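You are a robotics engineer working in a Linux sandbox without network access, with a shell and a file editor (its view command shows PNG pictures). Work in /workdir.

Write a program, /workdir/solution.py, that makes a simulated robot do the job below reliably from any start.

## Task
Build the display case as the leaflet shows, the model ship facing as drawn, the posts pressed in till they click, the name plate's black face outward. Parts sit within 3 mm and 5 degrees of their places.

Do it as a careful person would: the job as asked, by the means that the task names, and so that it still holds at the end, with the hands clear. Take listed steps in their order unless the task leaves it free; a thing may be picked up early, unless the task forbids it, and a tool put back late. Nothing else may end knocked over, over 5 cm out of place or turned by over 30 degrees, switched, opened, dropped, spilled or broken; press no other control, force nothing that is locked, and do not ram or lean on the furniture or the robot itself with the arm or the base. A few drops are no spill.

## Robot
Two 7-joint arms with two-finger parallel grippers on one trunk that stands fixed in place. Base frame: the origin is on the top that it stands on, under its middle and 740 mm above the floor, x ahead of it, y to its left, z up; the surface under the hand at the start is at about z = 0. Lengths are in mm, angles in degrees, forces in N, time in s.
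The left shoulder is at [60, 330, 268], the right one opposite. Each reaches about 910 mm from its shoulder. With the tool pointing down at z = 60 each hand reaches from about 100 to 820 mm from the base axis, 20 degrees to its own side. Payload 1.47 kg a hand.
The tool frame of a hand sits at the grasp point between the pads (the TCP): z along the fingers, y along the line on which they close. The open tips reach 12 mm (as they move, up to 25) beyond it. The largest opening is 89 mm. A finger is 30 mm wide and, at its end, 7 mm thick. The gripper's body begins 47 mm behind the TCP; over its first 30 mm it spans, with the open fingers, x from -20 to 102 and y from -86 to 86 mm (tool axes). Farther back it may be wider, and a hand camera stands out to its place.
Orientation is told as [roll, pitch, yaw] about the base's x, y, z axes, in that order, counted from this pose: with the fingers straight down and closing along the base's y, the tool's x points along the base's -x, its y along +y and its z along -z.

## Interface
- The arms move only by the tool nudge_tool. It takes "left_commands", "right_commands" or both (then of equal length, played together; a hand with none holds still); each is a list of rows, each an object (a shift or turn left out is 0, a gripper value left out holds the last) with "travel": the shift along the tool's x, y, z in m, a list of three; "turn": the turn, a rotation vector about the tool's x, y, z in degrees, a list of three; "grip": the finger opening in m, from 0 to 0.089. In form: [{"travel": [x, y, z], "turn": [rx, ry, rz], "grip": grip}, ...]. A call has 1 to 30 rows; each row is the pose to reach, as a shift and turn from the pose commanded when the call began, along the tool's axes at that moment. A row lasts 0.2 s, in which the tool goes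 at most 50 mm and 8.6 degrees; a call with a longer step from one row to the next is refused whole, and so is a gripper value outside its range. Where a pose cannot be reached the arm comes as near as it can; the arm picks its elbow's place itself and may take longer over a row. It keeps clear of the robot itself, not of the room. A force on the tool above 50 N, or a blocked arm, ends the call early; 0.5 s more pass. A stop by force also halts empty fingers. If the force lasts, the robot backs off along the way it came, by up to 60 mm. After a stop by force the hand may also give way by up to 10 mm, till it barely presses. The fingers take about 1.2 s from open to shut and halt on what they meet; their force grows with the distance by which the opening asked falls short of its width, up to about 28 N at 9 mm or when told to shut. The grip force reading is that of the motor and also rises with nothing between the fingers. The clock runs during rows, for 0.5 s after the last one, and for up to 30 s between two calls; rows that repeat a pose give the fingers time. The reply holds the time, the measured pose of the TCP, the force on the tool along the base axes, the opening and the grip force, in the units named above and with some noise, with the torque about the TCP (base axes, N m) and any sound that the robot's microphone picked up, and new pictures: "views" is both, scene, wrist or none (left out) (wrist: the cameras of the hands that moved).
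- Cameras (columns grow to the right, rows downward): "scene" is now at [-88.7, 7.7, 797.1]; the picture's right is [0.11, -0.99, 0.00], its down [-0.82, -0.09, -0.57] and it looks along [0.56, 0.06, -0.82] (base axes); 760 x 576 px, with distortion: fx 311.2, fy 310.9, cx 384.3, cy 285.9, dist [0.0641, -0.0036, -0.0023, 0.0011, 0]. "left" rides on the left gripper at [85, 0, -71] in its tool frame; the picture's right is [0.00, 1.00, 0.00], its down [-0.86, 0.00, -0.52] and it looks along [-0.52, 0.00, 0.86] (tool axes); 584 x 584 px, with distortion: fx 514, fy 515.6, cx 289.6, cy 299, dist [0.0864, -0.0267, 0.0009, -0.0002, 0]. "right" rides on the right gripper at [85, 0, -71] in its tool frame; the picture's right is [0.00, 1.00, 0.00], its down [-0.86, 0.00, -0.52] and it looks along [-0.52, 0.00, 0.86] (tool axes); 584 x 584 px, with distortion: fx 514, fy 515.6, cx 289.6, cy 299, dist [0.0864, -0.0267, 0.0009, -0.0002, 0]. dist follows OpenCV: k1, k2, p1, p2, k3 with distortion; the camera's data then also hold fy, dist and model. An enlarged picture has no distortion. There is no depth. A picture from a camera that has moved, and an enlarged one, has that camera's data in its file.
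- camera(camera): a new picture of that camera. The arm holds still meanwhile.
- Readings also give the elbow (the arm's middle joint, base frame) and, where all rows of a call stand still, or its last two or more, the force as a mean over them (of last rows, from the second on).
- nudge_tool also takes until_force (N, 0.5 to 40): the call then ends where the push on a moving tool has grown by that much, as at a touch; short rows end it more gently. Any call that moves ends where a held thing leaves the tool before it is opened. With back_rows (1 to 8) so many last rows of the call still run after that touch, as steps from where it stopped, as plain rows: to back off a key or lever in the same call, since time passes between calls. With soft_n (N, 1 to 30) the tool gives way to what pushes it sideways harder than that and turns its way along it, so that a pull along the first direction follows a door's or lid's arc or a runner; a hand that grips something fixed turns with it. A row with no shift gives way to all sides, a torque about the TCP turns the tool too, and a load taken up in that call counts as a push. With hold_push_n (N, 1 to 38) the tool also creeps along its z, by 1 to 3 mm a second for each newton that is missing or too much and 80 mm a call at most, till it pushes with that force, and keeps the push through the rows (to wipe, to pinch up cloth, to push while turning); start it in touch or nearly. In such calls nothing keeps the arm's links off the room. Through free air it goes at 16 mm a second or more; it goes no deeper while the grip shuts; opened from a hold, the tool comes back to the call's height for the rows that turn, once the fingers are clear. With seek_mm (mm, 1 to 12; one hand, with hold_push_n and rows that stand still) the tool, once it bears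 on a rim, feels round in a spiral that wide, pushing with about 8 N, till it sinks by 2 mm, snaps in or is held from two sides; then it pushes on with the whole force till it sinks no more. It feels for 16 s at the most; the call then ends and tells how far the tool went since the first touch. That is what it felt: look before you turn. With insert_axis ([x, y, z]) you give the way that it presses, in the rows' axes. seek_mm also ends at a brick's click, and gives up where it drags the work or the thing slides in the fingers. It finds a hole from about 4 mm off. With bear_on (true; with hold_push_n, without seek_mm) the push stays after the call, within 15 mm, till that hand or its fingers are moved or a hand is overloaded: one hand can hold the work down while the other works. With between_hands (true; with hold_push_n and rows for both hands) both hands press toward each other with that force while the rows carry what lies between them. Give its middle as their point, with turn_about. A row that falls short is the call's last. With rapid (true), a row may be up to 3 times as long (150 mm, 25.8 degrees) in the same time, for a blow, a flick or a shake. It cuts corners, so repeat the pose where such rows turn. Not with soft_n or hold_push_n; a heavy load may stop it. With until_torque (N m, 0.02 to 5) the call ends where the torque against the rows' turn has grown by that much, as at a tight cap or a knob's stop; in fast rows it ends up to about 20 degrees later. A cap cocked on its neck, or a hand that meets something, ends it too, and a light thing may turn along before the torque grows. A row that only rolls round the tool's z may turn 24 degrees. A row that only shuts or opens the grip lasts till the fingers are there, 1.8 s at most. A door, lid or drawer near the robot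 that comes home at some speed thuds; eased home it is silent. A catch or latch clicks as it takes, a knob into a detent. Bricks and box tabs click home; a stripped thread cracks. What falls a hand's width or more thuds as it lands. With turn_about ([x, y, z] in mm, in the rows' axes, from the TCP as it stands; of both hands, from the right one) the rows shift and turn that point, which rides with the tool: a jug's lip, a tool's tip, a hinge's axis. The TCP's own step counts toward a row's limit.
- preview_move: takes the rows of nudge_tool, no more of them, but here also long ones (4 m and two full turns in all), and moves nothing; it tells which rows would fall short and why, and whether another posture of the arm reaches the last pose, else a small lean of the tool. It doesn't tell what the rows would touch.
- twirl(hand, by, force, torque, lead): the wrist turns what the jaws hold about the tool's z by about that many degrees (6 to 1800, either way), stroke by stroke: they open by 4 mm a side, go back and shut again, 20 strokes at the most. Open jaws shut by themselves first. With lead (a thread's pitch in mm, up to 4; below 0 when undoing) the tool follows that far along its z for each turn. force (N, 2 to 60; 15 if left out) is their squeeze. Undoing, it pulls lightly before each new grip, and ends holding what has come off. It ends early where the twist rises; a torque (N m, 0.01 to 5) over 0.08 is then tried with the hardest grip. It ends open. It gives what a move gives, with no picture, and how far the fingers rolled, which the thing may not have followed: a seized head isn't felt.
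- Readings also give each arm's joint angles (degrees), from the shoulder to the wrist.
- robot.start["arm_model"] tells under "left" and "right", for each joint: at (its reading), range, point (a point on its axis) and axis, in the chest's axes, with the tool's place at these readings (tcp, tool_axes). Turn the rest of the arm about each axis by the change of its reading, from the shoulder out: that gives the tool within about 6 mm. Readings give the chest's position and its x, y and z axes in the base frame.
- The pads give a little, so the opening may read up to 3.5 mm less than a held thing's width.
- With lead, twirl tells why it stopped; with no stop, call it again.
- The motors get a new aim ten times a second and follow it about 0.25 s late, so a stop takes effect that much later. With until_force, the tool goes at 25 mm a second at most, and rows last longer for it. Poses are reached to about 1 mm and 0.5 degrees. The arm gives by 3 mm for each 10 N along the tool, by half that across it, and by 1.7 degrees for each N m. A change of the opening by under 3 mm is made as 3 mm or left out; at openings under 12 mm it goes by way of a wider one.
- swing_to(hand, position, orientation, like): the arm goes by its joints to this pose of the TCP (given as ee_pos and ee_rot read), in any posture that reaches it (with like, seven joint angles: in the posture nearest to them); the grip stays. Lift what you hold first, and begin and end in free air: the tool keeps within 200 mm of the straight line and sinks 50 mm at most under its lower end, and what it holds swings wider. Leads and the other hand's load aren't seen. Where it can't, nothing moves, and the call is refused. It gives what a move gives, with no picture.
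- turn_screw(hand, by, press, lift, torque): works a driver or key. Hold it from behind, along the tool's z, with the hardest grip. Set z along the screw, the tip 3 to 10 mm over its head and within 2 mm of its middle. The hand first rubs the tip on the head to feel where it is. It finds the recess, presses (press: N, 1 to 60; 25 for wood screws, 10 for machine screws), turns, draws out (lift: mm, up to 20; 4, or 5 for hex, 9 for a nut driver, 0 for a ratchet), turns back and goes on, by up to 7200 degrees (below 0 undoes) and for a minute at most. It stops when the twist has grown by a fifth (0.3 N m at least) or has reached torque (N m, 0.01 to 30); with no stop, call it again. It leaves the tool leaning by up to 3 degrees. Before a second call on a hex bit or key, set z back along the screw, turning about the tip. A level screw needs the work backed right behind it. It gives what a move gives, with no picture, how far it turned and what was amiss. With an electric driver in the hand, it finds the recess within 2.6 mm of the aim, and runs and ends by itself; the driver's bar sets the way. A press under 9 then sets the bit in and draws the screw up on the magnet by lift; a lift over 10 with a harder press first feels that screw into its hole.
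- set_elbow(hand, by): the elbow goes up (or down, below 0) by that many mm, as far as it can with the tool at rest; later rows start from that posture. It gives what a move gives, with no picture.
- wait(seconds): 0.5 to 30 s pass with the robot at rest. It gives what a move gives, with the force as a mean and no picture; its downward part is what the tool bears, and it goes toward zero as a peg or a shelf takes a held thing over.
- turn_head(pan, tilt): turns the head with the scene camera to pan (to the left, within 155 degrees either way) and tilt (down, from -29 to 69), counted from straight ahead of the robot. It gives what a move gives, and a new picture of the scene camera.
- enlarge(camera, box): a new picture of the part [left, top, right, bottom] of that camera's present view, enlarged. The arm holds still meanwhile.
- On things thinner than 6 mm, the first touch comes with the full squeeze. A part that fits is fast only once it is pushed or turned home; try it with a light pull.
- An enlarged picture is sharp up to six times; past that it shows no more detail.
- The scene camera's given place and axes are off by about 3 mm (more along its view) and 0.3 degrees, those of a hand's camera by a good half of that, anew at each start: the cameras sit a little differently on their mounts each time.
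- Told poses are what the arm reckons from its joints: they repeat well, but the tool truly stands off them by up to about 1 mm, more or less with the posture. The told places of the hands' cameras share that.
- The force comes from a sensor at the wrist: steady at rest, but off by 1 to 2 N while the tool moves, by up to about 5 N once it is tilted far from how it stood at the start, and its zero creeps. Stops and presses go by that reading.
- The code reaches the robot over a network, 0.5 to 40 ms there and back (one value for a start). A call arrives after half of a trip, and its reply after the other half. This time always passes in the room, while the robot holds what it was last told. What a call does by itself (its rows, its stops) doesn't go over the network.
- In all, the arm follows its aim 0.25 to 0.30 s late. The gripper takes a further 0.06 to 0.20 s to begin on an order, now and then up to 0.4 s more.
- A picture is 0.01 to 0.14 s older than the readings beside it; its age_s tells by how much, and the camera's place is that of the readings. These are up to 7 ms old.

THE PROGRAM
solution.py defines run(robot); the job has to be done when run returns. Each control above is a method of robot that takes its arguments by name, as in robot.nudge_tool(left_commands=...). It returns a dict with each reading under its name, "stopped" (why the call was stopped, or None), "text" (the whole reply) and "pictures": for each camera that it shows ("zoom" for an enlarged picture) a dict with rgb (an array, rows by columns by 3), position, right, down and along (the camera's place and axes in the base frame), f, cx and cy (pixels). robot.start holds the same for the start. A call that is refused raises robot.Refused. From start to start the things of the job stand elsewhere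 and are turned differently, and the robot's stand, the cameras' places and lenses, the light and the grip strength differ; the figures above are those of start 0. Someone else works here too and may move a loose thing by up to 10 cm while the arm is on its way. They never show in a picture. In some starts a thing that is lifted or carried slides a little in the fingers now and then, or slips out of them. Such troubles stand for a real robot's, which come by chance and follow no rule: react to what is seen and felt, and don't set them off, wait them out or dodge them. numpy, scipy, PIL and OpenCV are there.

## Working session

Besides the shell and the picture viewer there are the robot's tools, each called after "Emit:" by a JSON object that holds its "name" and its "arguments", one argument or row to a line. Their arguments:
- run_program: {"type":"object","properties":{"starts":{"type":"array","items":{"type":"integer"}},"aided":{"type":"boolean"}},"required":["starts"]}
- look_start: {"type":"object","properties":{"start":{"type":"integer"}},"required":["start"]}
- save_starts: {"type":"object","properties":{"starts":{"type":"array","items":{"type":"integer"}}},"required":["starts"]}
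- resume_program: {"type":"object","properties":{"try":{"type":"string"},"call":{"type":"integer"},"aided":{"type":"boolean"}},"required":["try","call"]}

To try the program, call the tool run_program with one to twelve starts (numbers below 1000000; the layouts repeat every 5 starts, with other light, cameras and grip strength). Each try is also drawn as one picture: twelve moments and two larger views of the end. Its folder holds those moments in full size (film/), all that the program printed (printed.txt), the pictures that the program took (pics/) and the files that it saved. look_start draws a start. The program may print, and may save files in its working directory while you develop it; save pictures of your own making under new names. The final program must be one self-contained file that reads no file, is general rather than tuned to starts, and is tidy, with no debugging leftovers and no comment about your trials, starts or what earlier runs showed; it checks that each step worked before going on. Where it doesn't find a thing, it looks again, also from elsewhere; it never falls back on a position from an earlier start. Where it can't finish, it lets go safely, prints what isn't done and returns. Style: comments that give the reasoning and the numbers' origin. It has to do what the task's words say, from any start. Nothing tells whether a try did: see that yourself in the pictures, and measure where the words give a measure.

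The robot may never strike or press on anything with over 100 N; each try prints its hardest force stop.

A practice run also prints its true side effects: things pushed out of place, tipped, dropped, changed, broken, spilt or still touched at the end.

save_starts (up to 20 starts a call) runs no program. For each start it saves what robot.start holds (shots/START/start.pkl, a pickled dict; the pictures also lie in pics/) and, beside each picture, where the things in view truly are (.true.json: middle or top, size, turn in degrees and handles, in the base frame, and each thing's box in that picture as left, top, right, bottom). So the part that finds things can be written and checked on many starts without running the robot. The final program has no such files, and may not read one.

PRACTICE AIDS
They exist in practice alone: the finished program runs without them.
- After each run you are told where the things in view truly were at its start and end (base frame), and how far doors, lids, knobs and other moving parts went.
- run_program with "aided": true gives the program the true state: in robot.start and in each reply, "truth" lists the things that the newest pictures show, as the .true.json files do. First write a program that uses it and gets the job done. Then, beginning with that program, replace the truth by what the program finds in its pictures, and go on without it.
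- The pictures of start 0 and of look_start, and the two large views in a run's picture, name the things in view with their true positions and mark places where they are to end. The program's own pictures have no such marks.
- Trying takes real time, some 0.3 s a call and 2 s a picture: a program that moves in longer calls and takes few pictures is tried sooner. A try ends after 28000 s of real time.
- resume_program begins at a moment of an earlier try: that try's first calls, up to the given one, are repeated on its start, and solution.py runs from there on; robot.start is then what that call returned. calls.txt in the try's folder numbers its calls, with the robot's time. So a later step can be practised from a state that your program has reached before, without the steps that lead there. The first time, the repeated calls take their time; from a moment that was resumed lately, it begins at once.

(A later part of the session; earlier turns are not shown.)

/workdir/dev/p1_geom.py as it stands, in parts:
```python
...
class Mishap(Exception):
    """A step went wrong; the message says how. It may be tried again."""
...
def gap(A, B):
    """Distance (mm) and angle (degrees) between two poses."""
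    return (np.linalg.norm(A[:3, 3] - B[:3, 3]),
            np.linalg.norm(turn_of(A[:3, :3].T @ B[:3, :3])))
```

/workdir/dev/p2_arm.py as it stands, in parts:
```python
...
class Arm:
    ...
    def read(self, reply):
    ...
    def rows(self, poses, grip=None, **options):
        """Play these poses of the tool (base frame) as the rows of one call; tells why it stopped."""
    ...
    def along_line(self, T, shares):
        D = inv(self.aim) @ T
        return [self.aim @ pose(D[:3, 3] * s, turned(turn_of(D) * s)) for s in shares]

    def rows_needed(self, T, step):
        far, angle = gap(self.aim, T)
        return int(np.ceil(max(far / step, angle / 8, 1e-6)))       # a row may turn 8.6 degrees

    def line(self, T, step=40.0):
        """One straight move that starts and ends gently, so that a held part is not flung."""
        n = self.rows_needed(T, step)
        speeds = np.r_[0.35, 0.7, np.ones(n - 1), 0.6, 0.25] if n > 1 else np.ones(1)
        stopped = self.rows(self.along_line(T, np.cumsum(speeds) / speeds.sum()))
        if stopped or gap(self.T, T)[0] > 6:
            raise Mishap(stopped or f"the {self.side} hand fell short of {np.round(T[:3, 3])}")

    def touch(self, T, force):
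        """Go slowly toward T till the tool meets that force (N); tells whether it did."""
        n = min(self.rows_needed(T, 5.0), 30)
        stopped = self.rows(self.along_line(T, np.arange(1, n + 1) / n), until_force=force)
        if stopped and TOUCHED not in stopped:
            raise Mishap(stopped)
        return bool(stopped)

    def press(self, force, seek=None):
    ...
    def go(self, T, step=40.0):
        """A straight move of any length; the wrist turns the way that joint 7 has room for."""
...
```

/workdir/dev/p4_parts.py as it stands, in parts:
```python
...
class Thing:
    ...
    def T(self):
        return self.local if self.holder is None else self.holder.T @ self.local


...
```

```bash
cd /workdir; cat dev/log.py dev/tail.py dev/mk dev/lg dev/t.py; dev/lg runs/012_start11 . | tail -60
```

```text
import pickle, time
class Spy:
    """development wrapper: logs every call"""
    def __init__(s, r): s.r=r; s.start=r.start; s.Refused=r.Refused; s.n=0; s.tag=''; s.f=open('log.txt','w'); s.last=r.start
    def __getattr__(s, k):
        fn=getattr(s.r,k)
        def call(**kw):
            s.n+=1
            d=fn(**kw); s.last=d
            h=kw.get('hand') or ('left' if 'left_commands' in kw else 'right' if 'right_commands' in kw else kw.get('camera'))
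            if h in('left','right'): s.h=h
            h=getattr(s,'h','left')
            o={a:b for a,b in kw.items() if not a.endswith('commands') and a not in('like','position','orientation')}
            rows=kw.get(h+'_commands')
            ex=''
            if rows: ex=' n=%d %s g=%s'%(len(rows),np.round(np.array(rows[-1]['travel'])*1000,1).tolist(),rows[-1].get('grip'))
            known=('t:','left_','right_','chest','head pan')
            extra=[l for l in d['text'].split('\n') if not l.startswith(known+("stops so far","stopped in")) and "joints allow" not in l and l!="taken" and 'times; it has' not in l]
            if h+'_ee_pos' in d:
                s.f.write('%d t=%.1f %s %s %s%s | p=%s r=%s F=%s w=%s gf=%s q=%s %s %s\n'%(s.n,d['t'],k[:5],h[0],o or '',ex,d[h+'_ee_pos'],d[h+'_ee_rot'],d[h+'_contact_force'],d[h+'_grip_width'],d[h+'_grip_force'],[int(x) for x in d[h+'_joint angles']],d['stopped'] or '',extra or ''))
            else: s.f.write('%d %s %s %s\n'%(s.n,k,o,extra or ''))
            s.f.flush()
            return d
        return call
    def note(s,*a): s.tag=str(a[0]); s.f.write('# '+' '.join(str(x) for x in a)+'\n'); s.f.flush()
def save(name, pic, **kw):
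    p={k:v for k,v in pic.items() if k!='rgb'}; p.update(kw)
    pickle.dump(p, open(name+'.pk','wb')); cv2.imwrite(name+'.png', pic['rgb'][:,:,::-1])
def true(d, name):
    return [upright(t['centre'][0],t['centre'][1],t['foot_top_z'][0],t['yaw']) for t in d['truth'] if t['name']==name]
def six(T): return np.round(np.r_[T[:3,3],turn_of(T)],2).tolist()

# ======== development logging, not part of the final program
def _dev():
    import functools
    S={}
    def note(*a): S['r'].note(*a)
    def rem(*a): S['r'].f.write('#  '+' '.join(str(x) for x in a)+'\n')
    def wrapm(cls,name,before=None,after=None):
        if not hasattr(cls,name): return
        fn=getattr(cls,name)
        def w(self,*a,**k):
            if before: before(self,*a,**k)
            r=fn(self,*a,**k)
            if after: after(r,self,*a,**k)
            return r
        setattr(cls,name,w)
    B=Builder
    for n in ('pick','carry','insert','press_home','inspect','recover','survey','find_lost','stand_up','set_down'):
        wrapm(B,n,lambda s,p,*a,n=n,**k: note(n+' '+p.name))
    wrapm(B,'calibrate',lambda s: note('cal'),lambda r,s: rem('caled',six(inv(MOUNT)@s.arm.mount),six(s.plinth.T)))
    def looked(v,A):
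        R=S['r']; save('v%03d'%R.n,list(R.last['pictures'].values())[0],T=A.T,w=A.width,cam=v.T,truth=R.last.get('truth'),tag=R.tag,
                       world={p.name+str(i):p.T for i,p in enumerate([S['b'].plinth,S['b'].post_tray,S['b'].pane_tray,*S['b'].parts])})
    wrapm(Arm,'look',None,looked)
    def scened(v,s,*a,**k): R=S['r']; save('s%03d'%R.n,list(R.last['pictures'].values())[0],truth=R.last.get('truth'),tag=R.tag)
    wrapm(B,'scene',None,scened)
    wrapm(B,'search',None,lambda r,s,t,*a: rem('SEARCH',t.name,six(r[0]),'%.2f'%r[1]))
    def settled(r,s,t,v,T,sh=None):
        if sh is None: rem('settle',t.name,np.round(np.array(six(inv(T)@r[0]))[[0,1,2,5]],1).tolist(),'%.2f'%r[1])
    wrapm(B,'settle',None,settled)
    def fb(s,p,v): S['H']=p.local; S['fits']=[]
    def fa(r,s,p,v):
        if p.shape: rem('follow',p.name,np.round(p.local[:3,3]-S['H'][:3,3],1).tolist(),np.round(turn_of(p.local@inv(S['H'])),1).tolist(),'%.2f'%S['fits'][0],'best %.2f'%max(S['fits']))
    wrapm(B,'follow',fb,fa)
    global fit
    f0=fit
    def f1(*a,**k):
        r=f0(*a,**k); S.setdefault('fits',[]).append(r[1]); import sys; c=sys._getframe(1).f_code.co_name
        if c in('still_there','pick','inspect','calibrate','refine'): rem('fit',c,np.round(six(inv(a[1])@r[0]),1).tolist(),'%.2f'%r[1])
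        return r
    fit=f1
    wrapm(B,'sink',None,lambda r,*a,**k: rem('short %.1f'%r))
    wrapm(B,'__init__',None,lambda r,s,*a: S.__setitem__('b',s))
    wrapm(B,'recover',lambda s,p,*a: rem('MISHAP',__import__('sys').exc_info()[1]))
    global run
    r0=run
    def run(robot):
        S['r']=Spy(robot); t=time.process_time(); r0(S['r']); rem('cpu %.0f'%(time.process_time()-t))
_dev()
#!/bin/bash
# dev/mk [final]
cd /workdir/dev
if [ "$1" = final ]; then cat p0_doc.py p1_geom.py p2_arm.py p3_see.py p4_parts.py p5_job.py > ../solution.py
else cat p1_geom.py p2_arm.py p3_see.py p4_parts.py p5_job.py log.py tail.py > ../solution.py; fi
cd ..; python3 -c "import solution"; python3 -m pyflakes solution.py 2>/dev/null; rm -rf __pycache__
#!/bin/bash
# compact log: dev/lg RUN 'regex'
sed -E 's/ t=[0-9.]+//; s/ q=\[[^]]*\]//; s/stopped in row [0-9]+ \([a-z]+ hand\): the force on the tool changed by as much as was asked; the commanded pose now lies on the row.s line, as far along as the tool got/TOUCH/; s/, /,/g; s/ g=None//; s/nudge //; s/np.float64//g' $1/log.txt | grep -E "${2:-.}" | cut -c1-${3:-260}
import sys,glob,pickle,json,time
sys.path.insert(0,"/workdir/dev")
for f in ('p1_geom','p2_arm','p3_see','p4_parts','p5_job'):
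    try: exec(open(f'/workdir/dev/{f}.py').read())
    except FileNotFoundError: pass
np.set_printoptions(precision=2,suppress=True,linewidth=160)
def ld(f):
    if f.endswith('.png'): f=f[:-4]
    try: p=pickle.load(open(f+'.pk','rb'))
    except FileNotFoundError:
        try: return pickle.load(open(f+'.pkl','rb'))
        except FileNotFoundError: p={k:(np.array(v) if isinstance(v,list) else v) for k,v in json.load(open(f+'.json')).items()}
    p['rgb']=cv2.imread(f+'.png')[:,:,::-1].copy(); return p
def six(T): return np.r_[T[:3,3],turn_of(T)]
def draw(view,T,shape,k=2,im=None,crop=None,col=(0,255,255)):
    if im is None: im=cv2.resize(np.clip(view.rgb[:,:,::-1],0,255).astype(np.uint8),None,fx=k,fy=k,interpolation=cv2.INTER_CUBIC)
    pts,al=edge_points(view,T,shape)
    if len(pts)==0: return im
    uv,n,s=edge_match(view,T,pts,al,1.5); p=view.pixels(apply(T,pts)); ok=(np.abs(((uv-p)*n).sum(1))<0.9)&(s>FAINT)
    for q,o in zip((p+0.5)*k-0.5,ok): cv2.circle(im,tuple(int(x) for x in np.round(q*16)),14,col if o else (0,0,255),-1,cv2.LINE_AA,4)
    if crop is not None:
        lo=np.maximum(p.min(0)-crop,0)*k; hi=(p.max(0)+crop)*k; im=im[int(lo[1]):int(hi[1]),int(lo[0]):int(hi[0])]
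    return im
def resid(views,T,shape,reach=2.5):
    """mean miss in mm for each model edge"""
    for view in views:
        eye=apply(inv(T),view.eye); edges,sol=shape(eye)
        for a,b in edges:
            pts,al=edge_points(view,T,lambda e:([(a,b)],sol))
            if len(pts)<2: continue
            uv,n,s=edge_match(view,T,pts,al,reach); p=view.pixels(apply(T,pts)); m=((uv-p)*n).sum(1)
            g=np.array([((view.pixels(apply(T,pts+e*.1))-p)*n).sum(1).mean()/.1 for e in np.eye(3)])
            k=np.argmax(np.abs(g[:2])); print(a,b,'n',len(pts),'d%s %.2f'%('xy'[k],np.median(m)/g[k]),'dz %.1f'%(np.median(m)/g[2]),'s %.3f sd %.2f'%(np.median(s),m.std()))
def tile(ims,out,cols,size):
    o=[]
    for i in ims:
        k=min(size[0]/i.shape[1],size[1]/i.shape[0]); j=cv2.resize(i,None,fx=k,fy=k,interpolation=cv2.INTER_AREA if k<1 else cv2.INTER_CUBIC)
        c=np.zeros((size[1],size[0],3),np.uint8); j=j[:size[1],:size[0]]; c[:j.shape[0],:j.shape[1]]=j; o.append(c)
    while len(o)%cols: o.append(o[0]*0)
    cv2.imwrite(out,np.vstack([np.hstack(o[i:i+cols]) for i in range(0,len(o),cols)]))
def pv(v): return dict(position=v.T[:3,3],right=v.T[:3,0],down=v.T[:3,1],along=v.T[:3,2],f=v.f[0],fy=v.f[1],cx=v.centre[0],cy=v.centre[1],dist=v.dist,rgb=np.clip(v.rgb,0,255).astype(np.uint8))
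def ray(v,uv):
    x=(np.array(uv,float)-v.centre)/v.f
    if v.dist is not None: x=cv2.undistortPoints(np.array([[uv]],float),np.array([[v.f[0],0,v.centre[0]],[0,v.f[1],v.centre[1]],[0,0,1]]),np.array(v.dist))[0,0]
    return v.T[:3,:3]@np.r_[x,1]
def tri(pairs):
    A=np.zeros((3,3)); b=np.zeros(3)
    for v,uv in pairs:
        d=ray(v,uv); d/=np.linalg.norm(d); M=np.eye(3)-np.outer(d,d); A+=M; b+=M@v.eye
    return np.linalg.solve(A,b)
def onz(v,uv,z):
    d=ray(v,uv); return v.eye+d*(z-v.eye[2])/d[2]
def shots(run,pat):
    """saved wrist pictures of a run whose tag matches"""
    out=[]
    for f in sorted(glob.glob(f'/workdir/runs/{run}/v*.pk')):
        p=pickle.load(open(f,'rb'))
        if re.search(pat,p['tag']): out.append(f[:-3])
    return out
def truths(p,name): return [upright(t['centre'][0],t['centre'][1],t['foot_top_z'][0],t['yaw']) for t in p['truth'] or [] if t['name']==name]
def bgr(p): return p['rgb'][:,:,::-1].copy()
def wv(f):
    p=ld(f); v=View(p)
    v.T=v.T@p['fix'] if 'fix' in p else p['cam']
    v.blockers=fingers(p['T'],p['w']); return p,v
def near(p,name,to=None):
    ts=truths(p,name); to=p['T'][:3,3] if to is None else to
    return min(ts,key=lambda T:np.linalg.norm(T[:2,3]-to[:2])) if ts else None
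def survey(items,shape,reach=2.0,minn=3):
    """per model edge: least-squares shift across it, over many (view,T)"""
    acc={}
    for view,T in items:
        edges,sol=shape(apply(inv(T),view.eye))
        for a,b in edges:
            pts,al=edge_points(view,T,lambda e:([(a,b)],sol))
            if len(pts)<2: continue
            uv,n,s=edge_match(view,T,pts,al,reach); p=view.pixels(apply(T,pts)); m=((uv-p)*n).sum(1)
            g=np.array([((view.pixels(apply(T,pts+e*.1))-p)*n).sum(1).mean()/.1 for e in np.eye(3)])
            acc.setdefault(tuple(np.round(np.r_[a,b],1)),[]).append((g,np.median(m),np.median(s)))
    for k,l in sorted(acc.items()):
        if len(l)<minn: continue
        G=np.array([x[0] for x in l]); m=np.array([x[1] for x in l]); w=np.ones(len(m))
        for i in range(5):
            d=np.linalg.solve(G.T@(G*w[:,None])+np.eye(3)*.3,G.T@(w*m)); r=m-G@d; w=1/(1+(r/.5)**2)
        print(' '.join('%g'%x for x in k[:3]),'|',' '.join('%g'%x for x in k[3:]),' n',len(l),'d',d.round(1),'r %.1f s %.3f'%(np.median(np.abs(r)),np.median([x[2] for x in l])))
RUNS=['011_start%d'%i for i in range(5,11)]+['010_start%d'%i for i in (1,2,3,4)]
def start_truth(n):
    out=[]
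    for k in (n%5,n%5+5,n%5+10,n%5+15):
        for c in ('scene','left','right'):
            j=json.load(open(f'/workdir/shots/{k}/pics/000_{c}.true.json')); out+=j if isinstance(j,list) else j.get('things',j.get('truth'))
    return {'truth':out}
83 l  n=9 [147.9,161.5,-0.0] | p=[500.4,166.4,240.9] r=[-0.1,-0.1,132.2] F=[-0.1,0.0,-0.4] w=13.9 gf=27.7  
84 wait l {'seconds': 0.8} | p=[500.4,166.5,241.2] r=[-0.1,-0.1,132.3] F=[0.0,0.0,-0.5] w=13.9 gf=28.0  
85 camera {'camera': 'left'} 
#  follow post [0.3,0.2,-0.4] [-0.0,0.1,0.0] 0.71 best 0.71
#  settle plinth [0.4,0.2,0.0,-0.0] 0.88
86 l  n=6 [-81.3,61.5,-0.0] | p=[400.3,185.2,240.7] r=[-0.1,-0.1,132.3] F=[0.2,0.0,-0.1] w=13.9 gf=28.5  
87 l  n=6 [-0.1,0.0,89.4] | p=[400.3,185.6,151.8] r=[-0.1,-0.1,132.3] F=[0.0,0.0,-0.3] w=13.9 gf=27.8  
88 wait l {'seconds': 0.8} | p=[400.2,185.6,152.0] r=[-0.1,-0.1,132.3] F=[0.0,-0.1,-0.4] w=13.9 gf=28.4  
89 camera {'camera': 'left'} 
#  follow post [-0.0,0.0,0.2] [-0.1,0.1,-0.0] 0.63 best 0.63
#  fit still_there [-0.1,0.0,0.0,0.0,0.0,0.0] 0.89
90 l {'until_force': 4} n=5 [0.1,0.3,24.9] | p=[399.5,185.4,127.3] r=[-0.1,-0.1,132.3] F=[-0.1,-0.1,-0.3] w=13.9 gf=28.2  
# insert post
91 l {'until_force': 5} n=5 [0.2,-0.0,20.1] | p=[399.6,185.5,112.4] r=[-0.1,-0.1,132.3] F=[0.0,-0.3,0.4] w=13.9 gf=27.6 TOUCH 
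#  short 1.8
92 l {'hold_push_n': 14} n=4 [0.0,0.0,0.0] | p=[400.2,185.4,111.2] r=[-0.1,0.3,132.3] F=[-4.8,3.3,13.5] w=13.9 gf=28.2  ['heard: snap']
93 l  n=1 [0.0,0.0,0.0] g=0.034 | p=[400.1,185.3,111.2] r=[-0.1,0.4,132.3] F=[0.0,0.1,0.1] w=34.3 gf=0.0  
94 l  n=6 [0.0,0.0,-45.0] | p=[399.7,185.2,150.4] r=[-0.1,-0.2,131.8] F=[-0.1,-0.2,-0.2] w=34.3 gf=0.0  
# pick post
95 l  n=1 [0.0,0.0,0.0] g=0.034 | p=[399.7,185.3,150.1] r=[-0.1,-0.3,131.8] F=[0.0,-0.1,-0.2] w=34.3 gf=0.0  
96 l  n=5 [-0.4,-0.1,-74.5] | p=[399.2,184.8,224.9] r=[-0.1,-0.2,131.8] F=[0.1,0.1,-0.1] w=34.3 gf=0.1  
97 swing l {'hand': 'left'} | p=[558.7,393.4,240.6] r=[-0.1,-0.1,138.0] F=[-0.2,0.0,-0.1] w=34.3 gf=0.1  
98 l  n=1 [-0.8,-1.3,-0.4] | p=[558.9,394.9,240.6] r=[-0.1,-0.1,138.0] F=[-0.3,-0.2,-0.1] w=34.3 gf=0.1  
99 wait l {'seconds': 0.8} | p=[558.7,394.7,241.7] r=[-0.1,-0.1,138.0] F=[-0.1,0.0,-0.1] w=34.3 gf=0.1  
100 camera {'camera': 'left'} 
#  settle post tray [0.0,-0.1,0.0,0.0] 0.97
101 l  n=1 [-37.6,0.0,0.0] | p=[530.7,420.2,241.3] r=[-0.1,0.0,137.9] F=[0.4,-0.2,0.0] w=34.3 gf=0.1  
102 l  n=6 [0.3,-0.1,87.0] | p=[531.4,421.4,154.1] r=[0.0,0.0,137.9] F=[0.0,-0.1,0.1] w=34.3 gf=0.0  
103 wait l {'seconds': 0.8} | p=[531.4,421.4,154.0] r=[0.0,0.0,137.9] F=[0.0,0.0,-0.1] w=34.3 gf=0.1  
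104 camera {'camera': 'left'} 
#  fit pick [0.3,0.0,0.1,-0.0,0.0,0.0] 0.70
105 l  n=1 [0.3,0.4,4.8] | p=[531.3,420.8,149.6] r=[0.1,0.2,137.9] F=[0.1,-0.8,0.3] w=34.3 gf=0.0  
106 l {'until_force': 8} n=9 [0.1,0.2,40.1] | p=[532.0,420.3,109.4] r=[0.2,0.4,137.9] F=[0.0,-0.1,0.0] w=34.0 gf=0.1  
107 l  n=1 [0.0,0.0,0.0] g=0.0 | p=[532.0,420.3,109.4] r=[0.2,0.4,137.9] F=[-0.2,-0.1,0.0] w=13.9 gf=27.7  
108 l  n=6 [0.0,-0.0,-20.0] | p=[531.7,420.5,129.6] r=[0.1,0.4,137.9] F=[0.1,-0.1,-0.4] w=13.9 gf=27.5  
# carry post
109 l  n=6 [0.0,0.0,-111.6] | p=[531.3,420.9,241.4] r=[0.2,0.4,137.8] F=[0.2,0.1,-0.3] w=13.9 gf=28.0  
110 l  n=10 [147.3,209.5,0.6] | p=[500.3,166.1,241.8] r=[0.1,0.0,132.3] F=[0.0,0.0,-0.3] w=13.9 gf=28.1  
111 l  n=1 [-0.0,0.1,0.4] | p=[500.3,166.4,241.6] r=[0.2,0.0,131.9] F=[0.0,-0.1,-0.4] w=13.9 gf=27.2  
112 wait l {'seconds': 0.8} | p=[500.4,166.4,241.6] r=[0.2,0.0,131.9] F=[0.2,0.1,-0.3] w=13.9 gf=26.9  
113 camera {'camera': 'left'} 
#  follow post [-1.2,0.5,12.3] [-0.2,-0.7,-0.0] 0.43 best 0.74
#  settle plinth [-0.2,-0.3,0.0,0.0] 0.89
114 l  n=6 [-82.4,-61.3,0.0] | p=[490.8,269.8,242.0] r=[0.2,0.9,132.1] F=[0.2,-0.2,-0.4] w=13.9 gf=27.9  
115 l  n=5 [0.1,0.1,77.0] | p=[491.7,268.2,164.5] r=[-0.2,1.2,132.0] F=[0.0,-0.1,-0.3] w=13.9 gf=28.1  
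116 wait l {'seconds': 0.8} | p=[491.6,268.1,164.9] r=[-0.1,1.2,132.0] F=[0.0,0.1,-0.4] w=13.9 gf=27.8  
117 camera {'camera': 'left'} 
#  follow post [-0.0,0.0,0.0] [-0.0,-0.0,-0.0] 0.73 best 0.73
#  fit still_there [0.2,0.2,0.1,0.0,0.0,-0.0] 1.00
118 l {'until_force': 4} n=6 [-0.1,-0.2,25.0] | p=[491.9,268.2,139.2] r=[-0.1,1.1,132.1] F=[0.0,-0.1,-0.3] w=13.9 gf=27.1  
# insert post
119 l {'until_force': 5} n=4 [-0.3,0.1,20.0] | p=[493.0,267.9,124.9] r=[-0.1,1.2,132.0] F=[0.0,-0.2,0.6] w=13.9 gf=27.6 TOUCH 
#  short 1.5
120 l {'hold_push_n': 14} n=4 [0.0,0.0,0.0] | p=[494.9,266.8,124.4] r=[-0.2,1.4,132.0] F=[-2.5,-0.1,13.8] w=13.9 gf=27.9  
121 l {'hold_push_n': 18} n=4 [0.0,0.0,0.0] | p=[494.1,267.3,123.5] r=[-0.2,1.5,132.0] F=[-6.3,1.5,17.7] w=13.9 gf=27.6  ['heard: snap']
122 l  n=1 [0.0,0.0,0.0] g=0.034 | p=[493.2,267.9,123.6] r=[-0.3,1.6,132.0] F=[-0.1,-0.1,-0.1] w=34.3 gf=0.0  
123 l  n=6 [-0.0,0.0,-45.0] | p=[491.6,267.9,159.3] r=[-0.3,1.1,131.9] F=[0.0,0.1,-0.2] w=34.3 gf=0.1  
#  MISHAP the left hand fell short of [493. 268. 168.]
# recover post
#  cpu 41
```

```bash
cd /workdir; python3 - <<'E'
import re
f='dev/p2_arm.py'; s=open(f).read()
old=s[s.index("    def line(self"):s.index("    def touch(self")]
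new='''    def line(self, T, step=40.0):
        """One straight move that starts and ends gently, so that a held part is not flung.

        A push leaves the commanded pose up to 10 mm deeper than the tool, so the move after it
        ends short and takes a second go."""
        for _ in range(2):
            n = self.rows_needed(T, step)
            speeds = np.r_[0.35, 0.7, np.ones(n - 1), 0.6, 0.25] if n > 1 else np.ones(1)
            stopped = self.rows(self.along_line(T, np.cumsum(speeds) / speeds.sum()))
            if stopped:
                raise Mishap(stopped)
            if gap(self.T, T)[0] < 4:
                return
        raise Mishap(f"the {self.side} hand fell short of {np.round(T[:3, 3])}")

'''
open(f,'w').write(s.replace(old,new))
E
dev/mk; dev/lg runs/012_start12 '^#' | head -60
```

```text
# survey plinth
#  settle plinth [-0.5,0.2,0.0,0.2] 0.78
#  SEARCH plinth [452.45,126.13,0.0,-0.0,-0.0,-106.33] 0.78
#  settle plinth [-0.0,0.0,0.0,-0.0] 0.66
#  SEARCH plinth [451.4,125.26,0.0,0.0,0.0,73.68] 0.66
# survey post tray
#  settle post tray [0.3,0.0,0.0,-0.0] 0.73
#  SEARCH post tray [440.48,367.53,0.1,0.0,0.0,89.45] 0.73
#  settle post tray [2.2,0.1,0.2,-0.0] 0.80
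#  SEARCH post tray [439.44,366.45,0.69,0.0,0.0,89.37] 0.80
# survey pane tray
#  settle pane tray [0.2,-0.0,0.0,0.0] 0.55
#  SEARCH pane tray [439.9,-96.66,0.1,0.0,0.0,-89.51] 0.55
#  settle pane tray [-0.1,-3.4,-0.1,-0.1] 0.88
#  SEARCH pane tray [439.18,-96.79,-0.21,0.0,0.0,90.55] 0.88
# survey ship
#  settle ship [0.2,-0.3,-0.4,-0.1] 0.74
#  SEARCH ship [534.26,367.45,2.51,0.0,0.0,89.66] 0.74
#  settle ship [-0.7,1.4,1.7,-0.2] 0.54
#  SEARCH ship [531.8,365.36,5.34,0.0,0.0,89.34] 0.54
# cal
#  settle plinth [-5.3,2.4,0.0,0.3] 0.48
#  settle plinth [1.3,-0.0,0.0,-0.0] 0.48
#  SEARCH plinth [447.65,120.83,0.0,0.0,0.0,73.98] 0.48
#  settle plinth [0.2,-0.1,0.0,-0.2] 0.51
#  settle plinth [-0.0,0.0,0.0,0.0] 0.51
#  SEARCH plinth [447.81,121.0,0.0,0.0,0.0,73.74] 0.51
#  settle plinth [-0.5,2.7,0.0,0.1] 0.51
#  settle plinth [0.0,0.0,0.0,-0.0] 0.51
#  SEARCH plinth [445.12,121.28,0.0,0.0,0.0,73.85] 0.51
#  fit calibrate [-0.0,-2.2,0.0,-0.0,-0.0,-0.0] 0.93
#  caled [0.37,-1.87,2.69,-0.19,0.2,0.11] [447.17,120.63,0.0,0.0,0.0,73.82]
# pick ship
#  settle ship [-4.0,4.7,-0.3,-0.2] 0.65
#  fit pick [0.3,0.2,0.6,-0.0,0.0,0.2] 0.63
# carry ship
#  follow ship [0.0,0.3,0.7] [0.0,0.6,-0.0] 0.62 best 0.62
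#  settle plinth [0.4,-0.5,0.0,-0.0] 0.63
#  follow ship [-0.9,0.1,-0.1] [-0.0,-1.3,-0.0] 0.53 best 0.70
#  fit still_there [0.0,0.5,0.5,0.0,0.0,0.0] 1.00
# insert ship
#  short 0.2
# inspect ship
#  settle plinth [-0.3,-0.3,0.0,-0.1] 0.60
#  fit inspect [-0.4,-0.2,0.2,-0.1,0.0,-0.0] 0.74
# pick post
#  settle post tray [-4.4,3.7,-0.2,0.0] 0.93
#  fit pick [-0.4,0.4,0.0,-0.0,0.0,-0.1] 0.59
# carry post
#  follow post [0.1,-0.0,0.2] [0.2,0.2,-0.0] 0.66 best 0.66
#  settle plinth [-0.1,0.0,0.0,-0.0] 0.97
#  follow post [-0.1,0.0,0.3] [0.0,0.1,-0.0] 0.65 best 0.65
#  fit still_there [0.1,-0.1,-0.1,0.0,0.0,0.0] 1.00
# insert post
#  short 1.6
#  MISHAP the left hand fell short of [385.  74. 155.]
# recover post
#  cpu 24
```

Emit:
{"name": "run_program", "arguments": {
  "starts": [11,12,13,14,15],
  "aided": true
}}

```text
start 11: the program ran to its end; ended at 109 s after 76 calls; force stops 0; side effects: none; picture: runs/013_start11/film.png
truly, at the start (base frame, mm): plinth middle [480.0, 190.0, 11.0], turned 42.0 degrees; star backdrop middle [194.0, 50.0, 53.0], turned 56.0 degrees; wide pane middle [230.0, 26.0, 53.0], turned 56.0 degrees; narrow pane middle [265.0, 2.0, 53.0], turned 56.0 degrees; narrow pane middle [301.0, -22.0, 53.0], turned 56.0 degrees; name plate middle [337.0, -46.0, 20.0], turned 56.0 degrees; model ship middle [699.0, 302.0, 35.0], turned 48.0 degrees; case lid middle [619.0, 373.0, 20.0], turned 48.0 degrees; corner post middle [499.0, 384.0, 60.0], turned 48.0 degrees; corner post middle [531.0, 420.0, 60.0], turned 48.0 degrees; corner post middle [564.0, 456.0, 60.0], turned 48.0 degrees; corner post middle [596.0, 491.0, 60.0], turned 48.0 degrees; display case leaflet middle [322.0, 489.0, 133.0], turned 55.0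 degrees; pane tray middle [265.0, 2.0, 11.0], turned 56.0 degrees; post tray middle [630.0, 363.0, 10.0], turned 48.0 degrees
truly, at the end (base frame, mm): plinth middle [479.0, 190.0, 11.0], turned 42.0 degrees; star backdrop middle [194.0, 50.0, 53.0], turned 56.0 degrees; wide pane middle [230.0, 26.0, 53.0], turned 56.0 degrees; narrow pane middle [265.0, 2.0, 53.0], turned 56.0 degrees; narrow pane middle [301.0, -22.0, 53.0], turned 56.0 degrees; name plate middle [337.0, -46.0, 20.0], turned 56.0 degrees; model ship middle [475.0, 195.0, 46.0], turned 42.0 degrees; case lid middle [619.0, 373.0, 20.0], turned 48.0 degrees; corner post middle [499.0, 384.0, 60.0], turned 48.0 degrees; corner post middle [531.0, 420.0, 60.0], turned 48.0 degrees; corner post middle [564.0, 456.0, 60.0], turned 48.0 degrees; corner post middle [596.0, 491.0, 60.0], turned 48.0 degrees; post tray middle [630.0, 363.0, 10.0], turned 48.0 degrees; display case leaflet middle [322.0, 489.0, 133.0], turned 55.0 degrees; pane tray middle [265.0, 2.0, 11.0], turned 56.0 degrees
post: the left hand cannot reach [782. 314. 241.]
post: the left hand cannot reach [782. 314. 241.]
post: the left hand cannot reach [782. 314. 241.]
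post: the left hand cannot reach [782. 314. 241.]
post: the left hand cannot reach [782. 314. 241.]
Not done: the left hand cannot reach [782. 314. 241.]

start 12: the program ran to its end; ended at 526 s after 333 calls; force stops 0; side effects: case back is still touched; picture: runs/013_start12/film.png
truly, at the start (base frame, mm): plinth middle [447.0, 121.0, 11.0], turned 74.0 degrees; star backdrop middle [350.0, -102.0, 53.0], turned 91.0 degrees; wide pane middle [393.0, -102.0, 53.0], turned 91.0 degrees; narrow pane middle [436.0, -101.0, 53.0], turned 91.0 degrees; narrow pane middle [479.0, -101.0, 53.0], turned 91.0 degrees; name plate middle [522.0, -100.0, 20.0], turned 91.0 degrees; model ship middle [526.0, 362.0, 35.0], turned 89.0 degrees; case lid middle [418.0, 362.0, 20.0], turned 89.0 degrees; corner post middle [322.0, 291.0, 60.0], turned 89.0 degrees; corner post middle [322.0, 339.0, 60.0], turned 89.0 degrees; corner post middle [323.0, 387.0, 60.0], turned 89.0 degrees; corner post middle [323.0, 435.0, 60.0], turned 89.0 degrees; pane tray middle [435.0, -101.0, 11.0], turned 91.0 degrees; post tray middle [434.0, 362.0, 10.0], turned 89.0 degrees; display case leaflet middle [165.0, -9.0, 133.0], turned 90.0 degrees
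truly, at the end (base frame, mm): plinth middle [441.0, 116.0, 11.0], turned 74.0 degrees; star backdrop middle [398.0, 139.0, 130.0], turned 74.0 degrees; wide pane middle [393.0, -102.0, 53.0], turned 91.0 degrees; narrow pane middle [436.0, -101.0, 53.0], turned 91.0 degrees; narrow pane middle [479.0, -101.0, 53.0], turned 91.0 degrees; name plate middle [522.0, -100.0, 20.0], turned 91.0 degrees; model ship middle [435.0, 120.0, 46.0], turned 74.0 degrees; case lid middle [418.0, 362.0, 20.0], turned 89.0 degrees; corner post middle [377.0, 70.0, 62.0], turned 74.0 degrees; corner post middle [411.0, 189.0, 62.0], turned 74.0 degrees; corner post middle [458.0, 47.0, 62.0], turned 75.0 degrees; corner post middle [492.0, 166.0, 62.0], turned 74.0 degrees; display case leaflet middle [165.0, -9.0, 133.0], turned 90.0 degrees; pane tray middle [435.0, -101.0, 11.0], turned 91.0 degrees; post tray middle [434.0, 362.0, 10.0], turned 89.0 degrees
post: the post stops 3 mm over its seat
post: the post stops 3 mm over its seat
post: the post stops 3 mm over its seat
star backdrop: the star backdrop does not enter its grooves
star backdrop: the star backdrop does not enter its grooves
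star backdrop: the star backdrop does not enter its grooves
star backdrop: the star backdrop does not enter its grooves
star backdrop: the star backdrop does not enter its grooves
Not done: the star backdrop does not enter its grooves

start 13: the program ran to its end; ended at 379 s after 272 calls; force stops 0; side effects: none; picture: runs/013_start13/film.png
truly, at the start (base frame, mm): plinth middle [408.0, 36.0, 11.0], turned 96.0 degrees; star backdrop middle [361.0, -203.0, 53.0], turned 88.0 degrees; wide pane middle [404.0, -205.0, 53.0], turned 88.0 degrees; narrow pane middle [447.0, -207.0, 53.0], turned 88.0 degrees; narrow pane middle [490.0, -209.0, 53.0], turned 88.0 degrees; name plate middle [533.0, -210.0, 20.0], turned 88.0 degrees; model ship middle [546.0, 263.0, 35.0], turned 89.0 degrees; case lid middle [438.0, 263.0, 20.0], turned 89.0 degrees; corner post middle [341.0, 192.0, 60.0], turned 89.0 degrees; corner post middle [341.0, 240.0, 60.0], turned 89.0 degrees; corner post middle [342.0, 288.0, 60.0], turned 89.0 degrees; corner post middle [342.0, 336.0, 60.0], turned 89.0 degrees; pane tray middle [446.0, -207.0, 11.0], turned 88.0 degrees; display case leaflet middle [178.0, 38.0, 133.0], turned 95.0 degrees; post tray middle [454.0, 263.0, 10.0], turned 89.0 degrees
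truly, at the end (base frame, mm): plinth middle [408.0, 36.0, 11.0], turned 96.0 degrees; star backdrop middle [361.0, -203.0, 53.0], turned 88.0 degrees; wide pane middle [404.0, -205.0, 53.0], turned 88.0 degrees; narrow pane middle [447.0, -207.0, 53.0], turned 88.0 degrees; narrow pane middle [490.0, -209.0, 53.0], turned 88.0 degrees; name plate middle [533.0, -210.0, 20.0], turned 88.0 degrees; model ship middle [546.0, 263.0, 35.0], turned 89.0 degrees; case lid middle [438.0, 263.0, 20.0], turned 89.0 degrees; corner post middle [341.0, 192.0, 60.0], turned 89.0 degrees; corner post middle [341.0, 240.0, 60.0], turned 89.0 degrees; corner post middle [342.0, 288.0, 60.0], turned 89.0 degrees; corner post middle [342.0, 336.0, 60.0], turned 89.0 degrees; post tray middle [454.0, 263.0, 10.0], turned 89.0 degrees; pane tray middle [446.0, -207.0, 11.0], turned 88.0 degrees
ship: the ship is not seen clearly
ship: the ship is not seen clearly
ship: the ship is not seen clearly
ship: the ship is not seen clearly
ship: the ship is not seen clearly
Not done: the ship is not seen clearly

start 14: the program ran to its end; ended at 530 s after 395 calls; force stops 0; side effects: none; picture: runs/013_start14/film.png
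truly, at the start (base frame, mm): plinth middle [395.0, -6.0, 11.0], turned 93.0 degrees; star backdrop middle [359.0, -216.0, 53.0], turned 86.0 degrees; wide pane middle [401.0, -219.0, 53.0], turned 86.0 degrees; narrow pane middle [444.0, -222.0, 53.0], turned 86.0 degrees; narrow pane middle [487.0, -225.0, 53.0], turned 86.0 degrees; name plate middle [530.0, -228.0, 20.0], turned 86.0 degrees; model ship middle [520.0, 249.0, 35.0], turned 85.0 degrees; case lid middle [412.0, 257.0, 20.0], turned 85.0 degrees; corner post middle [311.0, 193.0, 60.0], turned 85.0 degrees; corner post middle [315.0, 241.0, 60.0], turned 85.0 degrees; corner post middle [319.0, 289.0, 60.0], turned 85.0 degrees; corner post middle [322.0, 337.0, 60.0], turned 85.0 degrees; post tray middle [428.0, 256.0, 10.0], turned 85.0 degrees; pane tray middle [443.0, -222.0, 11.0], turned 86.0 degrees; display case leaflet middle [164.0, -40.0, 133.0], turned 90.0 degrees
truly, at the end (base frame, mm): plinth middle [395.0, -7.0, 11.0], turned 94.0 degrees; star backdrop middle [346.0, -10.0, 67.0], turned 94.0 degrees; wide pane middle [430.0, -5.0, 67.0], turned 93.0 degrees; narrow pane middle [385.0, 54.0, 67.0], turned 4.0 degrees; narrow pane middle [392.0, -70.0, 67.0], turned 4.0 degrees; name plate middle [530.0, -228.0, 20.0], turned 86.0 degrees; model ship middle [389.0, -6.0, 46.0], turned 94.0 degrees; case lid middle [412.0, 257.0, 20.0], turned 85.0 degrees; corner post middle [350.0, -72.0, 62.0], turned 4.0 degrees; corner post middle [343.0, 51.0, 62.0], turned 4.0 degrees; corner post middle [434.0, -67.0, 62.0], turned 4.0 degrees; corner post middle [426.0, 57.0, 62.0], turned 94.0 degrees; post tray middle [428.0, 256.0, 10.0], turned 85.0 degrees; display case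 leaflet middle [164.0, -40.0, 133.0], turned 90.0 degrees; pane tray middle [443.0, -222.0, 11.0], turned 86.0 degrees
ship: the ship is not where it was
lid: the lid is not where it was
lid: the lid is not where it was
lid: the lid is not where it was
lid: the lid is not where it was
lid: the lid is not where it was
Not done: the lid is not where it was

start 15: the program ran to its end; ended at 521 s after 365 calls; force stops 0; side effects: none; picture: runs/013_start15/film.png
truly, at the start (base frame, mm): plinth middle [438.0, 8.0, 11.0], turned 95.0 degrees; star backdrop middle [359.0, -219.0, 53.0], turned 93.0 degrees; wide pane middle [402.0, -216.0, 53.0], turned 93.0 degrees; narrow pane middle [445.0, -214.0, 53.0], turned 93.0 degrees; narrow pane middle [488.0, -212.0, 53.0], turned 93.0 degrees; name plate middle [531.0, -210.0, 20.0], turned 93.0 degrees; model ship middle [546.0, 260.0, 35.0], turned 87.0 degrees; case lid middle [438.0, 265.0, 20.0], turned 87.0 degrees; corner post middle [338.0, 199.0, 60.0], turned 87.0 degrees; corner post middle [340.0, 247.0, 60.0], turned 87.0 degrees; corner post middle [343.0, 295.0, 60.0], turned 87.0 degrees; corner post middle [346.0, 343.0, 60.0], turned 87.0 degrees; pane tray middle [444.0, -214.0, 11.0], turned 93.0 degrees; display case leaflet middle [188.0, 60.0, 133.0], turned 90.0 degrees; post tray middle [454.0, 264.0, 10.0], turned 87.0 degrees
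truly, at the end (base frame, mm): plinth middle [439.0, 9.0, 11.0], turned 95.0 degrees; star backdrop middle [390.0, 5.0, 67.0], turned 95.0 degrees; wide pane middle [474.0, 12.0, 67.0], turned 95.0 degrees; narrow pane middle [426.0, 70.0, 67.0], turned 5.0 degrees; narrow pane middle [437.0, -53.0, 67.0], turned 5.0 degrees; name plate middle [530.0, -210.0, 20.0], turned 93.0 degrees; model ship middle [432.0, 9.0, 46.0], turned 95.0 degrees; case lid middle [432.0, 8.0, 122.0], turned 95.0 degrees; corner post middle [395.0, -57.0, 62.0], turned 5.0 degrees; corner post middle [385.0, 66.0, 62.0], turned 95.0 degrees; corner post middle [479.0, -50.0, 62.0], turned 5.0 degrees; corner post middle [468.0, 73.0, 62.0], turned 95.0 degrees; display case leaflet middle [188.0, 60.0, 133.0], turned 90.0 degrees; pane tray middle [443.0, -214.0, 11.0], turned 93.0 degrees; post tray middle [454.0, 264.0, 10.0], turned 87.0 degrees
lid: the fingers met something on the way to the lid
lid: the lid is not seen in its seat
Not done: lost
```

```bash
cd /workdir; dev/lg runs/013_start12 . 200 | awk '/# pick post/{n++} n>=1' | grep -vE '^[0-9]+ (wait|camera)' | awk '/MISHAP the post stops/{c++} {print} c==1{exit}' | tail -42
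```

```text
# insert post
117 l {'until_force': 5} n=4 [0.2,-0.1,20.0] | p=[417.6,193.8,120.5] r=[0.2,-0.2,163.8] F=[0.4,-0.2,-0.2] w=14.0 gf=28.1 TOUCH 
118 l {'until_force': 8} n=3 [0.1,-0.1,13.9] | p=[418.1,193.6,111.8] r=[0.2,-0.1,163.8] F=[0.4,-0.2,1.0] w=14.0 gf=28.0 TOUCH 
#  short 1.2
119 l {'hold_push_n': 14} n=4 [0.0,0.0,0.0] | p=[419.5,192.7,111.4] r=[0.0,-0.1,164.0] F=[-2.0,1.8,14.0] w=14.0 gf=27.4  
120 l {'hold_push_n': 18} n=4 [0.0,0.0,0.0] | p=[419.4,193.2,109.8] r=[0.2,-0.1,164.1] F=[-4.8,2.8,16.1] w=14.0 gf=27.6  ['heard: snap']
121 l  n=1 [0.0,0.0,0.0] g=0.034 | p=[418.5,193.7,109.9] r=[0.2,0.0,164.1] F=[0.1,0.0,0.5] w=34.0 gf=0.0  
122 l  n=6 [-0.0,0.0,-45.0] | p=[418.0,193.6,147.8] r=[0.4,-0.3,164.1] F=[0.0,-0.2,0.2] w=34.0 gf=0.0  
123 l  n=1 [1.7,-0.1,-7.0] | p=[420.0,193.1,154.4] r=[0.4,-0.4,164.1] F=[0.0,-0.1,0.2] w=34.0 gf=0.0  
# pick post
124 l  n=1 [0.0,0.0,0.0] g=0.034 | p=[420.0,193.0,154.3] r=[0.4,-0.4,164.1] F=[-0.1,-0.2,0.1] w=34.0 gf=0.1  
125 l  n=5 [-0.5,0.3,-70.4] | p=[419.5,193.7,225.4] r=[0.2,0.0,164.0] F=[0.0,-0.1,0.4] w=34.4 gf=0.0  
126 swing l {'hand': 'left'} | p=[361.6,387.1,240.7] r=[0.1,0.0,179.3] F=[0.2,-0.6,0.3] w=34.0 gf=0.1  
127 l  n=1 [0.1,0.5,-0.3] | p=[362.1,386.6,241.1] r=[0.0,-0.1,179.2] F=[0.1,-0.5,0.3] w=34.0 gf=0.0  
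#  settle post tray [-0.0,0.3,0.1,-0.0] 0.95
130 l  n=1 [-38.1,-0.0,0.0] | p=[323.2,386.5,240.9] r=[0.0,0.0,179.2] F=[0.1,-0.1,0.2] w=34.0 gf=0.2  
131 l  n=6 [0.3,-0.5,87.1] | p=[324.0,387.5,154.4] r=[0.0,-0.1,179.3] F=[0.1,-0.1,0.4] w=34.0 gf=0.0  
#  fit pick [-0.2,0.6,0.1,-0.0,0.0,-0.1] 0.67
134 l  n=1 [-0.9,0.4,5.2] | p=[322.8,387.1,149.2] r=[0.0,-0.2,179.3] F=[0.1,-0.2,0.1] w=34.0 gf=0.1  
135 l {'until_force': 8} n=9 [0.1,0.1,40.1] | p=[323.0,386.4,108.6] r=[0.0,-0.2,179.3] F=[0.3,-0.1,0.2] w=34.0 gf=0.0  
136 l  n=1 [0.0,0.0,0.0] g=0.0 | p=[323.0,386.5,108.6] r=[0.0,-0.1,179.3] F=[0.3,0.1,0.3] w=14.0 gf=27.6  
137 l  n=6 [0.0,0.0,-20.0] | p=[323.2,386.4,128.4] r=[0.0,-0.1,179.3] F=[0.2,-0.3,-0.1] w=14.0 gf=27.6  
# carry post
138 l  n=6 [0.0,0.0,-112.2] | p=[322.8,386.7,241.0] r=[0.0,-0.2,179.2] F=[0.3,-0.4,-0.3] w=14.0 gf=27.6  
139 l  n=11 [159.2,273.3,0.4] | p=[479.1,111.2,241.0] r=[0.1,0.1,163.9] F=[0.3,0.2,-0.1] w=14.0 gf=27.9  
140 l  n=1 [-0.3,0.2,-0.0] | p=[478.9,111.6,240.8] r=[0.2,0.1,164.0] F=[0.1,0.0,0.0] w=14.0 gf=27.8  
#  follow post [0.2,-0.0,-0.3] [0.3,0.2,-0.0] 0.64 best 0.64
#  settle plinth [0.2,-0.9,0.0,-0.1] 0.96
143 l  n=5 [4.7,60.9,0.0] | p=[466.7,50.9,240.5] r=[0.3,-0.4,163.9] F=[0.1,-0.2,0.0] w=14.0 gf=27.9  
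144 l  n=6 [-0.1,-0.0,89.4] | p=[465.4,51.3,151.2] r=[0.3,-0.3,163.9] F=[0.0,-0.3,0.1] w=14.0 gf=27.5  
#  follow post [0.3,-0.0,-0.1] [0.1,0.1,0.0] 0.70 best 0.70
#  fit still_there [-0.1,0.7,0.2,0.0,0.0,0.0] 0.87
147 l {'until_force': 4} n=6 [-0.8,-0.1,25.1] | p=[464.9,51.8,125.8] r=[0.3,-0.4,163.9] F=[0.2,0.1,0.1] w=14.0 gf=28.3  
# insert post
148 l {'until_force': 5} n=4 [0.1,-0.0,19.9] | p=[465.1,51.4,112.6] r=[0.3,-0.2,164.0] F=[0.8,-0.3,0.8] w=14.0 gf=28.3 TOUCH 
149 l {'until_force': 8} n=2 [0.0,-0.0,6.4] | p=[465.6,51.1,112.5] r=[0.3,-0.3,163.9] F=[0.0,0.2,1.5] w=14.0 gf=27.6 TOUCH 
150 l {'until_force': 12} n=2 [0.0,-0.0,6.3] | p=[465.6,51.3,112.2] r=[0.3,-0.3,164.0] F=[-1.5,1.3,10.7] w=14.0 gf=28.3  
#  short 2.0
#  follow post [-0.6,-0.0,-0.1] [0.0,-0.5,0.0] 0.71 best 0.71
153 l {'hold_push_n': 10,'seek_mm': 4,'insert_axis': [0.00793120373016987,-0.005619207088816455,0.9999527591436925]} n=4 [0.0,0.0,0.0] | p=[466.0,50.9,110.0] r=[0.1,-0.2,165.3] F=[0.4,2.1,8.6] w=14.0 
#  follow post [-0.2,0.0,-2.8] [-0.0,-0.1,0.0] 0.24 best 0.67
#  MISHAP the post stops 3 mm over its seat
```

```bash
cd /workdir; dev/lg runs/013_start12 '^#' 120 | awk '/MISHAP the post stops/{c++} c>=1' | head -120
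```

```text
#  MISHAP the post stops 3 mm over its seat
# recover post
# carry post
#  follow post [0.2,0.0,0.1] [-0.0,0.3,0.0] 0.73 best 0.73
#  settle plinth [-0.7,0.7,0.0,-0.5] 0.96
#  follow post [0.5,0.0,-0.1] [-0.0,0.2,0.0] 0.68 best 0.68
#  fit still_there [-0.0,0.8,0.2,0.0,0.0,-0.0] 0.83
# insert post
#  short 2.3
#  follow post [-0.7,-0.1,-0.0] [0.0,-0.5,0.0] 0.70 best 0.70
#  follow post [-0.9,-0.3,-2.7] [0.2,-0.5,0.0] 0.29 best 0.73
#  MISHAP the post stops 3 mm over its seat
# recover post
# carry post
#  follow post [1.4,0.3,0.2] [-0.2,1.2,0.0] 0.69 best 0.69
#  settle plinth [-1.8,1.2,0.0,-0.6] 0.96
#  follow post [0.2,0.0,-0.1] [-0.0,0.1,0.0] 0.68 best 0.68
#  fit still_there [0.2,0.6,0.1,0.0,0.0,-0.0] 0.86
# insert post
#  short 2.4
#  follow post [-0.7,-0.0,-0.0] [0.0,-0.6,0.0] 0.63 best 0.63
#  follow post [-0.8,-0.2,-2.5] [0.2,-0.5,-0.0] 0.31 best 0.71
#  MISHAP the post stops 3 mm over its seat
# recover post
# carry post
#  follow post [0.8,0.3,0.1] [-0.2,0.8,0.1] 0.54 best 0.55
#  settle plinth [-1.0,1.4,0.0,0.5] 0.94
#  follow post [0.2,0.0,-0.0] [-0.1,0.1,0.0] 0.58 best 0.58
#  fit still_there [-0.3,0.6,0.2,0.0,0.0,-0.1] 0.84
# insert post
#  short 2.5
#  follow post [-1.0,-0.1,-0.1] [0.1,-0.8,0.0] 0.67 best 0.67
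#  follow post [0.7,0.4,-2.2] [-0.2,0.7,0.0] 0.42 best 0.64
# pick post
#  settle post tray [0.2,0.0,0.0,0.0] 0.94
#  fit pick [-0.4,0.7,0.1,-0.1,0.0,-0.0] 0.55
# carry post
#  follow post [0.6,0.3,-0.0] [0.0,0.3,-0.0] 0.63 best 0.63
#  settle plinth [-2.6,-1.0,0.0,0.9] 0.95
#  follow post [0.2,-0.0,-0.3] [0.0,-0.1,-0.0] 0.68 best 0.68
#  fit still_there [0.1,0.7,0.2,0.0,0.0,0.0] 0.67
# insert post
#  short 2.1
#  follow post [0.2,-0.1,0.1] [0.1,0.0,-0.0] 0.63 best 0.63
# pick star backdrop
#  settle pane tray [-3.2,3.1,-0.4,-0.6] 0.38
#  settle pane tray [-3.2,-3.6,0.8,-0.0] 0.77
#  SEARCH pane tray [435.62,-104.75,0.5,0.0,0.0,90.53] 0.77
#  fit still_there [-0.3,0.1,0.5,0.0,0.0,0.1] 0.34
# carry star backdrop
#  settle plinth [-0.2,-1.1,0.0,-0.0] 0.71
#  fit still_there [-0.2,0.3,0.1,0.0,0.0,-0.0] 0.97
# insert star backdrop
#  short 86.2
#  MISHAP the star backdrop does not enter its grooves
# recover star backdrop
# carry star backdrop
#  settle plinth [0.2,0.1,0.0,-0.0] 0.72
#  fit still_there [-0.2,-0.1,0.1,0.0,0.0,0.0] 1.00
# insert star backdrop
#  short 77.8
#  MISHAP the star backdrop does not enter its grooves
# recover star backdrop
# carry star backdrop
#  settle plinth [0.1,-0.1,0.0,0.0] 0.72
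#  fit still_there [-0.1,0.1,0.2,0.0,0.0,-0.0] 0.98
# insert star backdrop
#  short 57.8
#  MISHAP the star backdrop does not enter its grooves
# recover star backdrop
# carry star backdrop
#  settle plinth [0.3,-0.1,0.0,-0.1] 0.73
#  fit still_there [-0.1,0.2,0.2,0.0,0.0,-0.0] 0.96
# insert star backdrop
#  short 55.6
#  MISHAP the star backdrop does not enter its grooves
# recover star backdrop
# carry star backdrop
#  settle plinth [0.4,-0.2,0.0,0.0] 0.65
#  fit still_there [-0.2,0.3,0.1,0.0,0.0,-0.0] 0.96
# insert star backdrop
#  short 50.8
#  cpu 69
```

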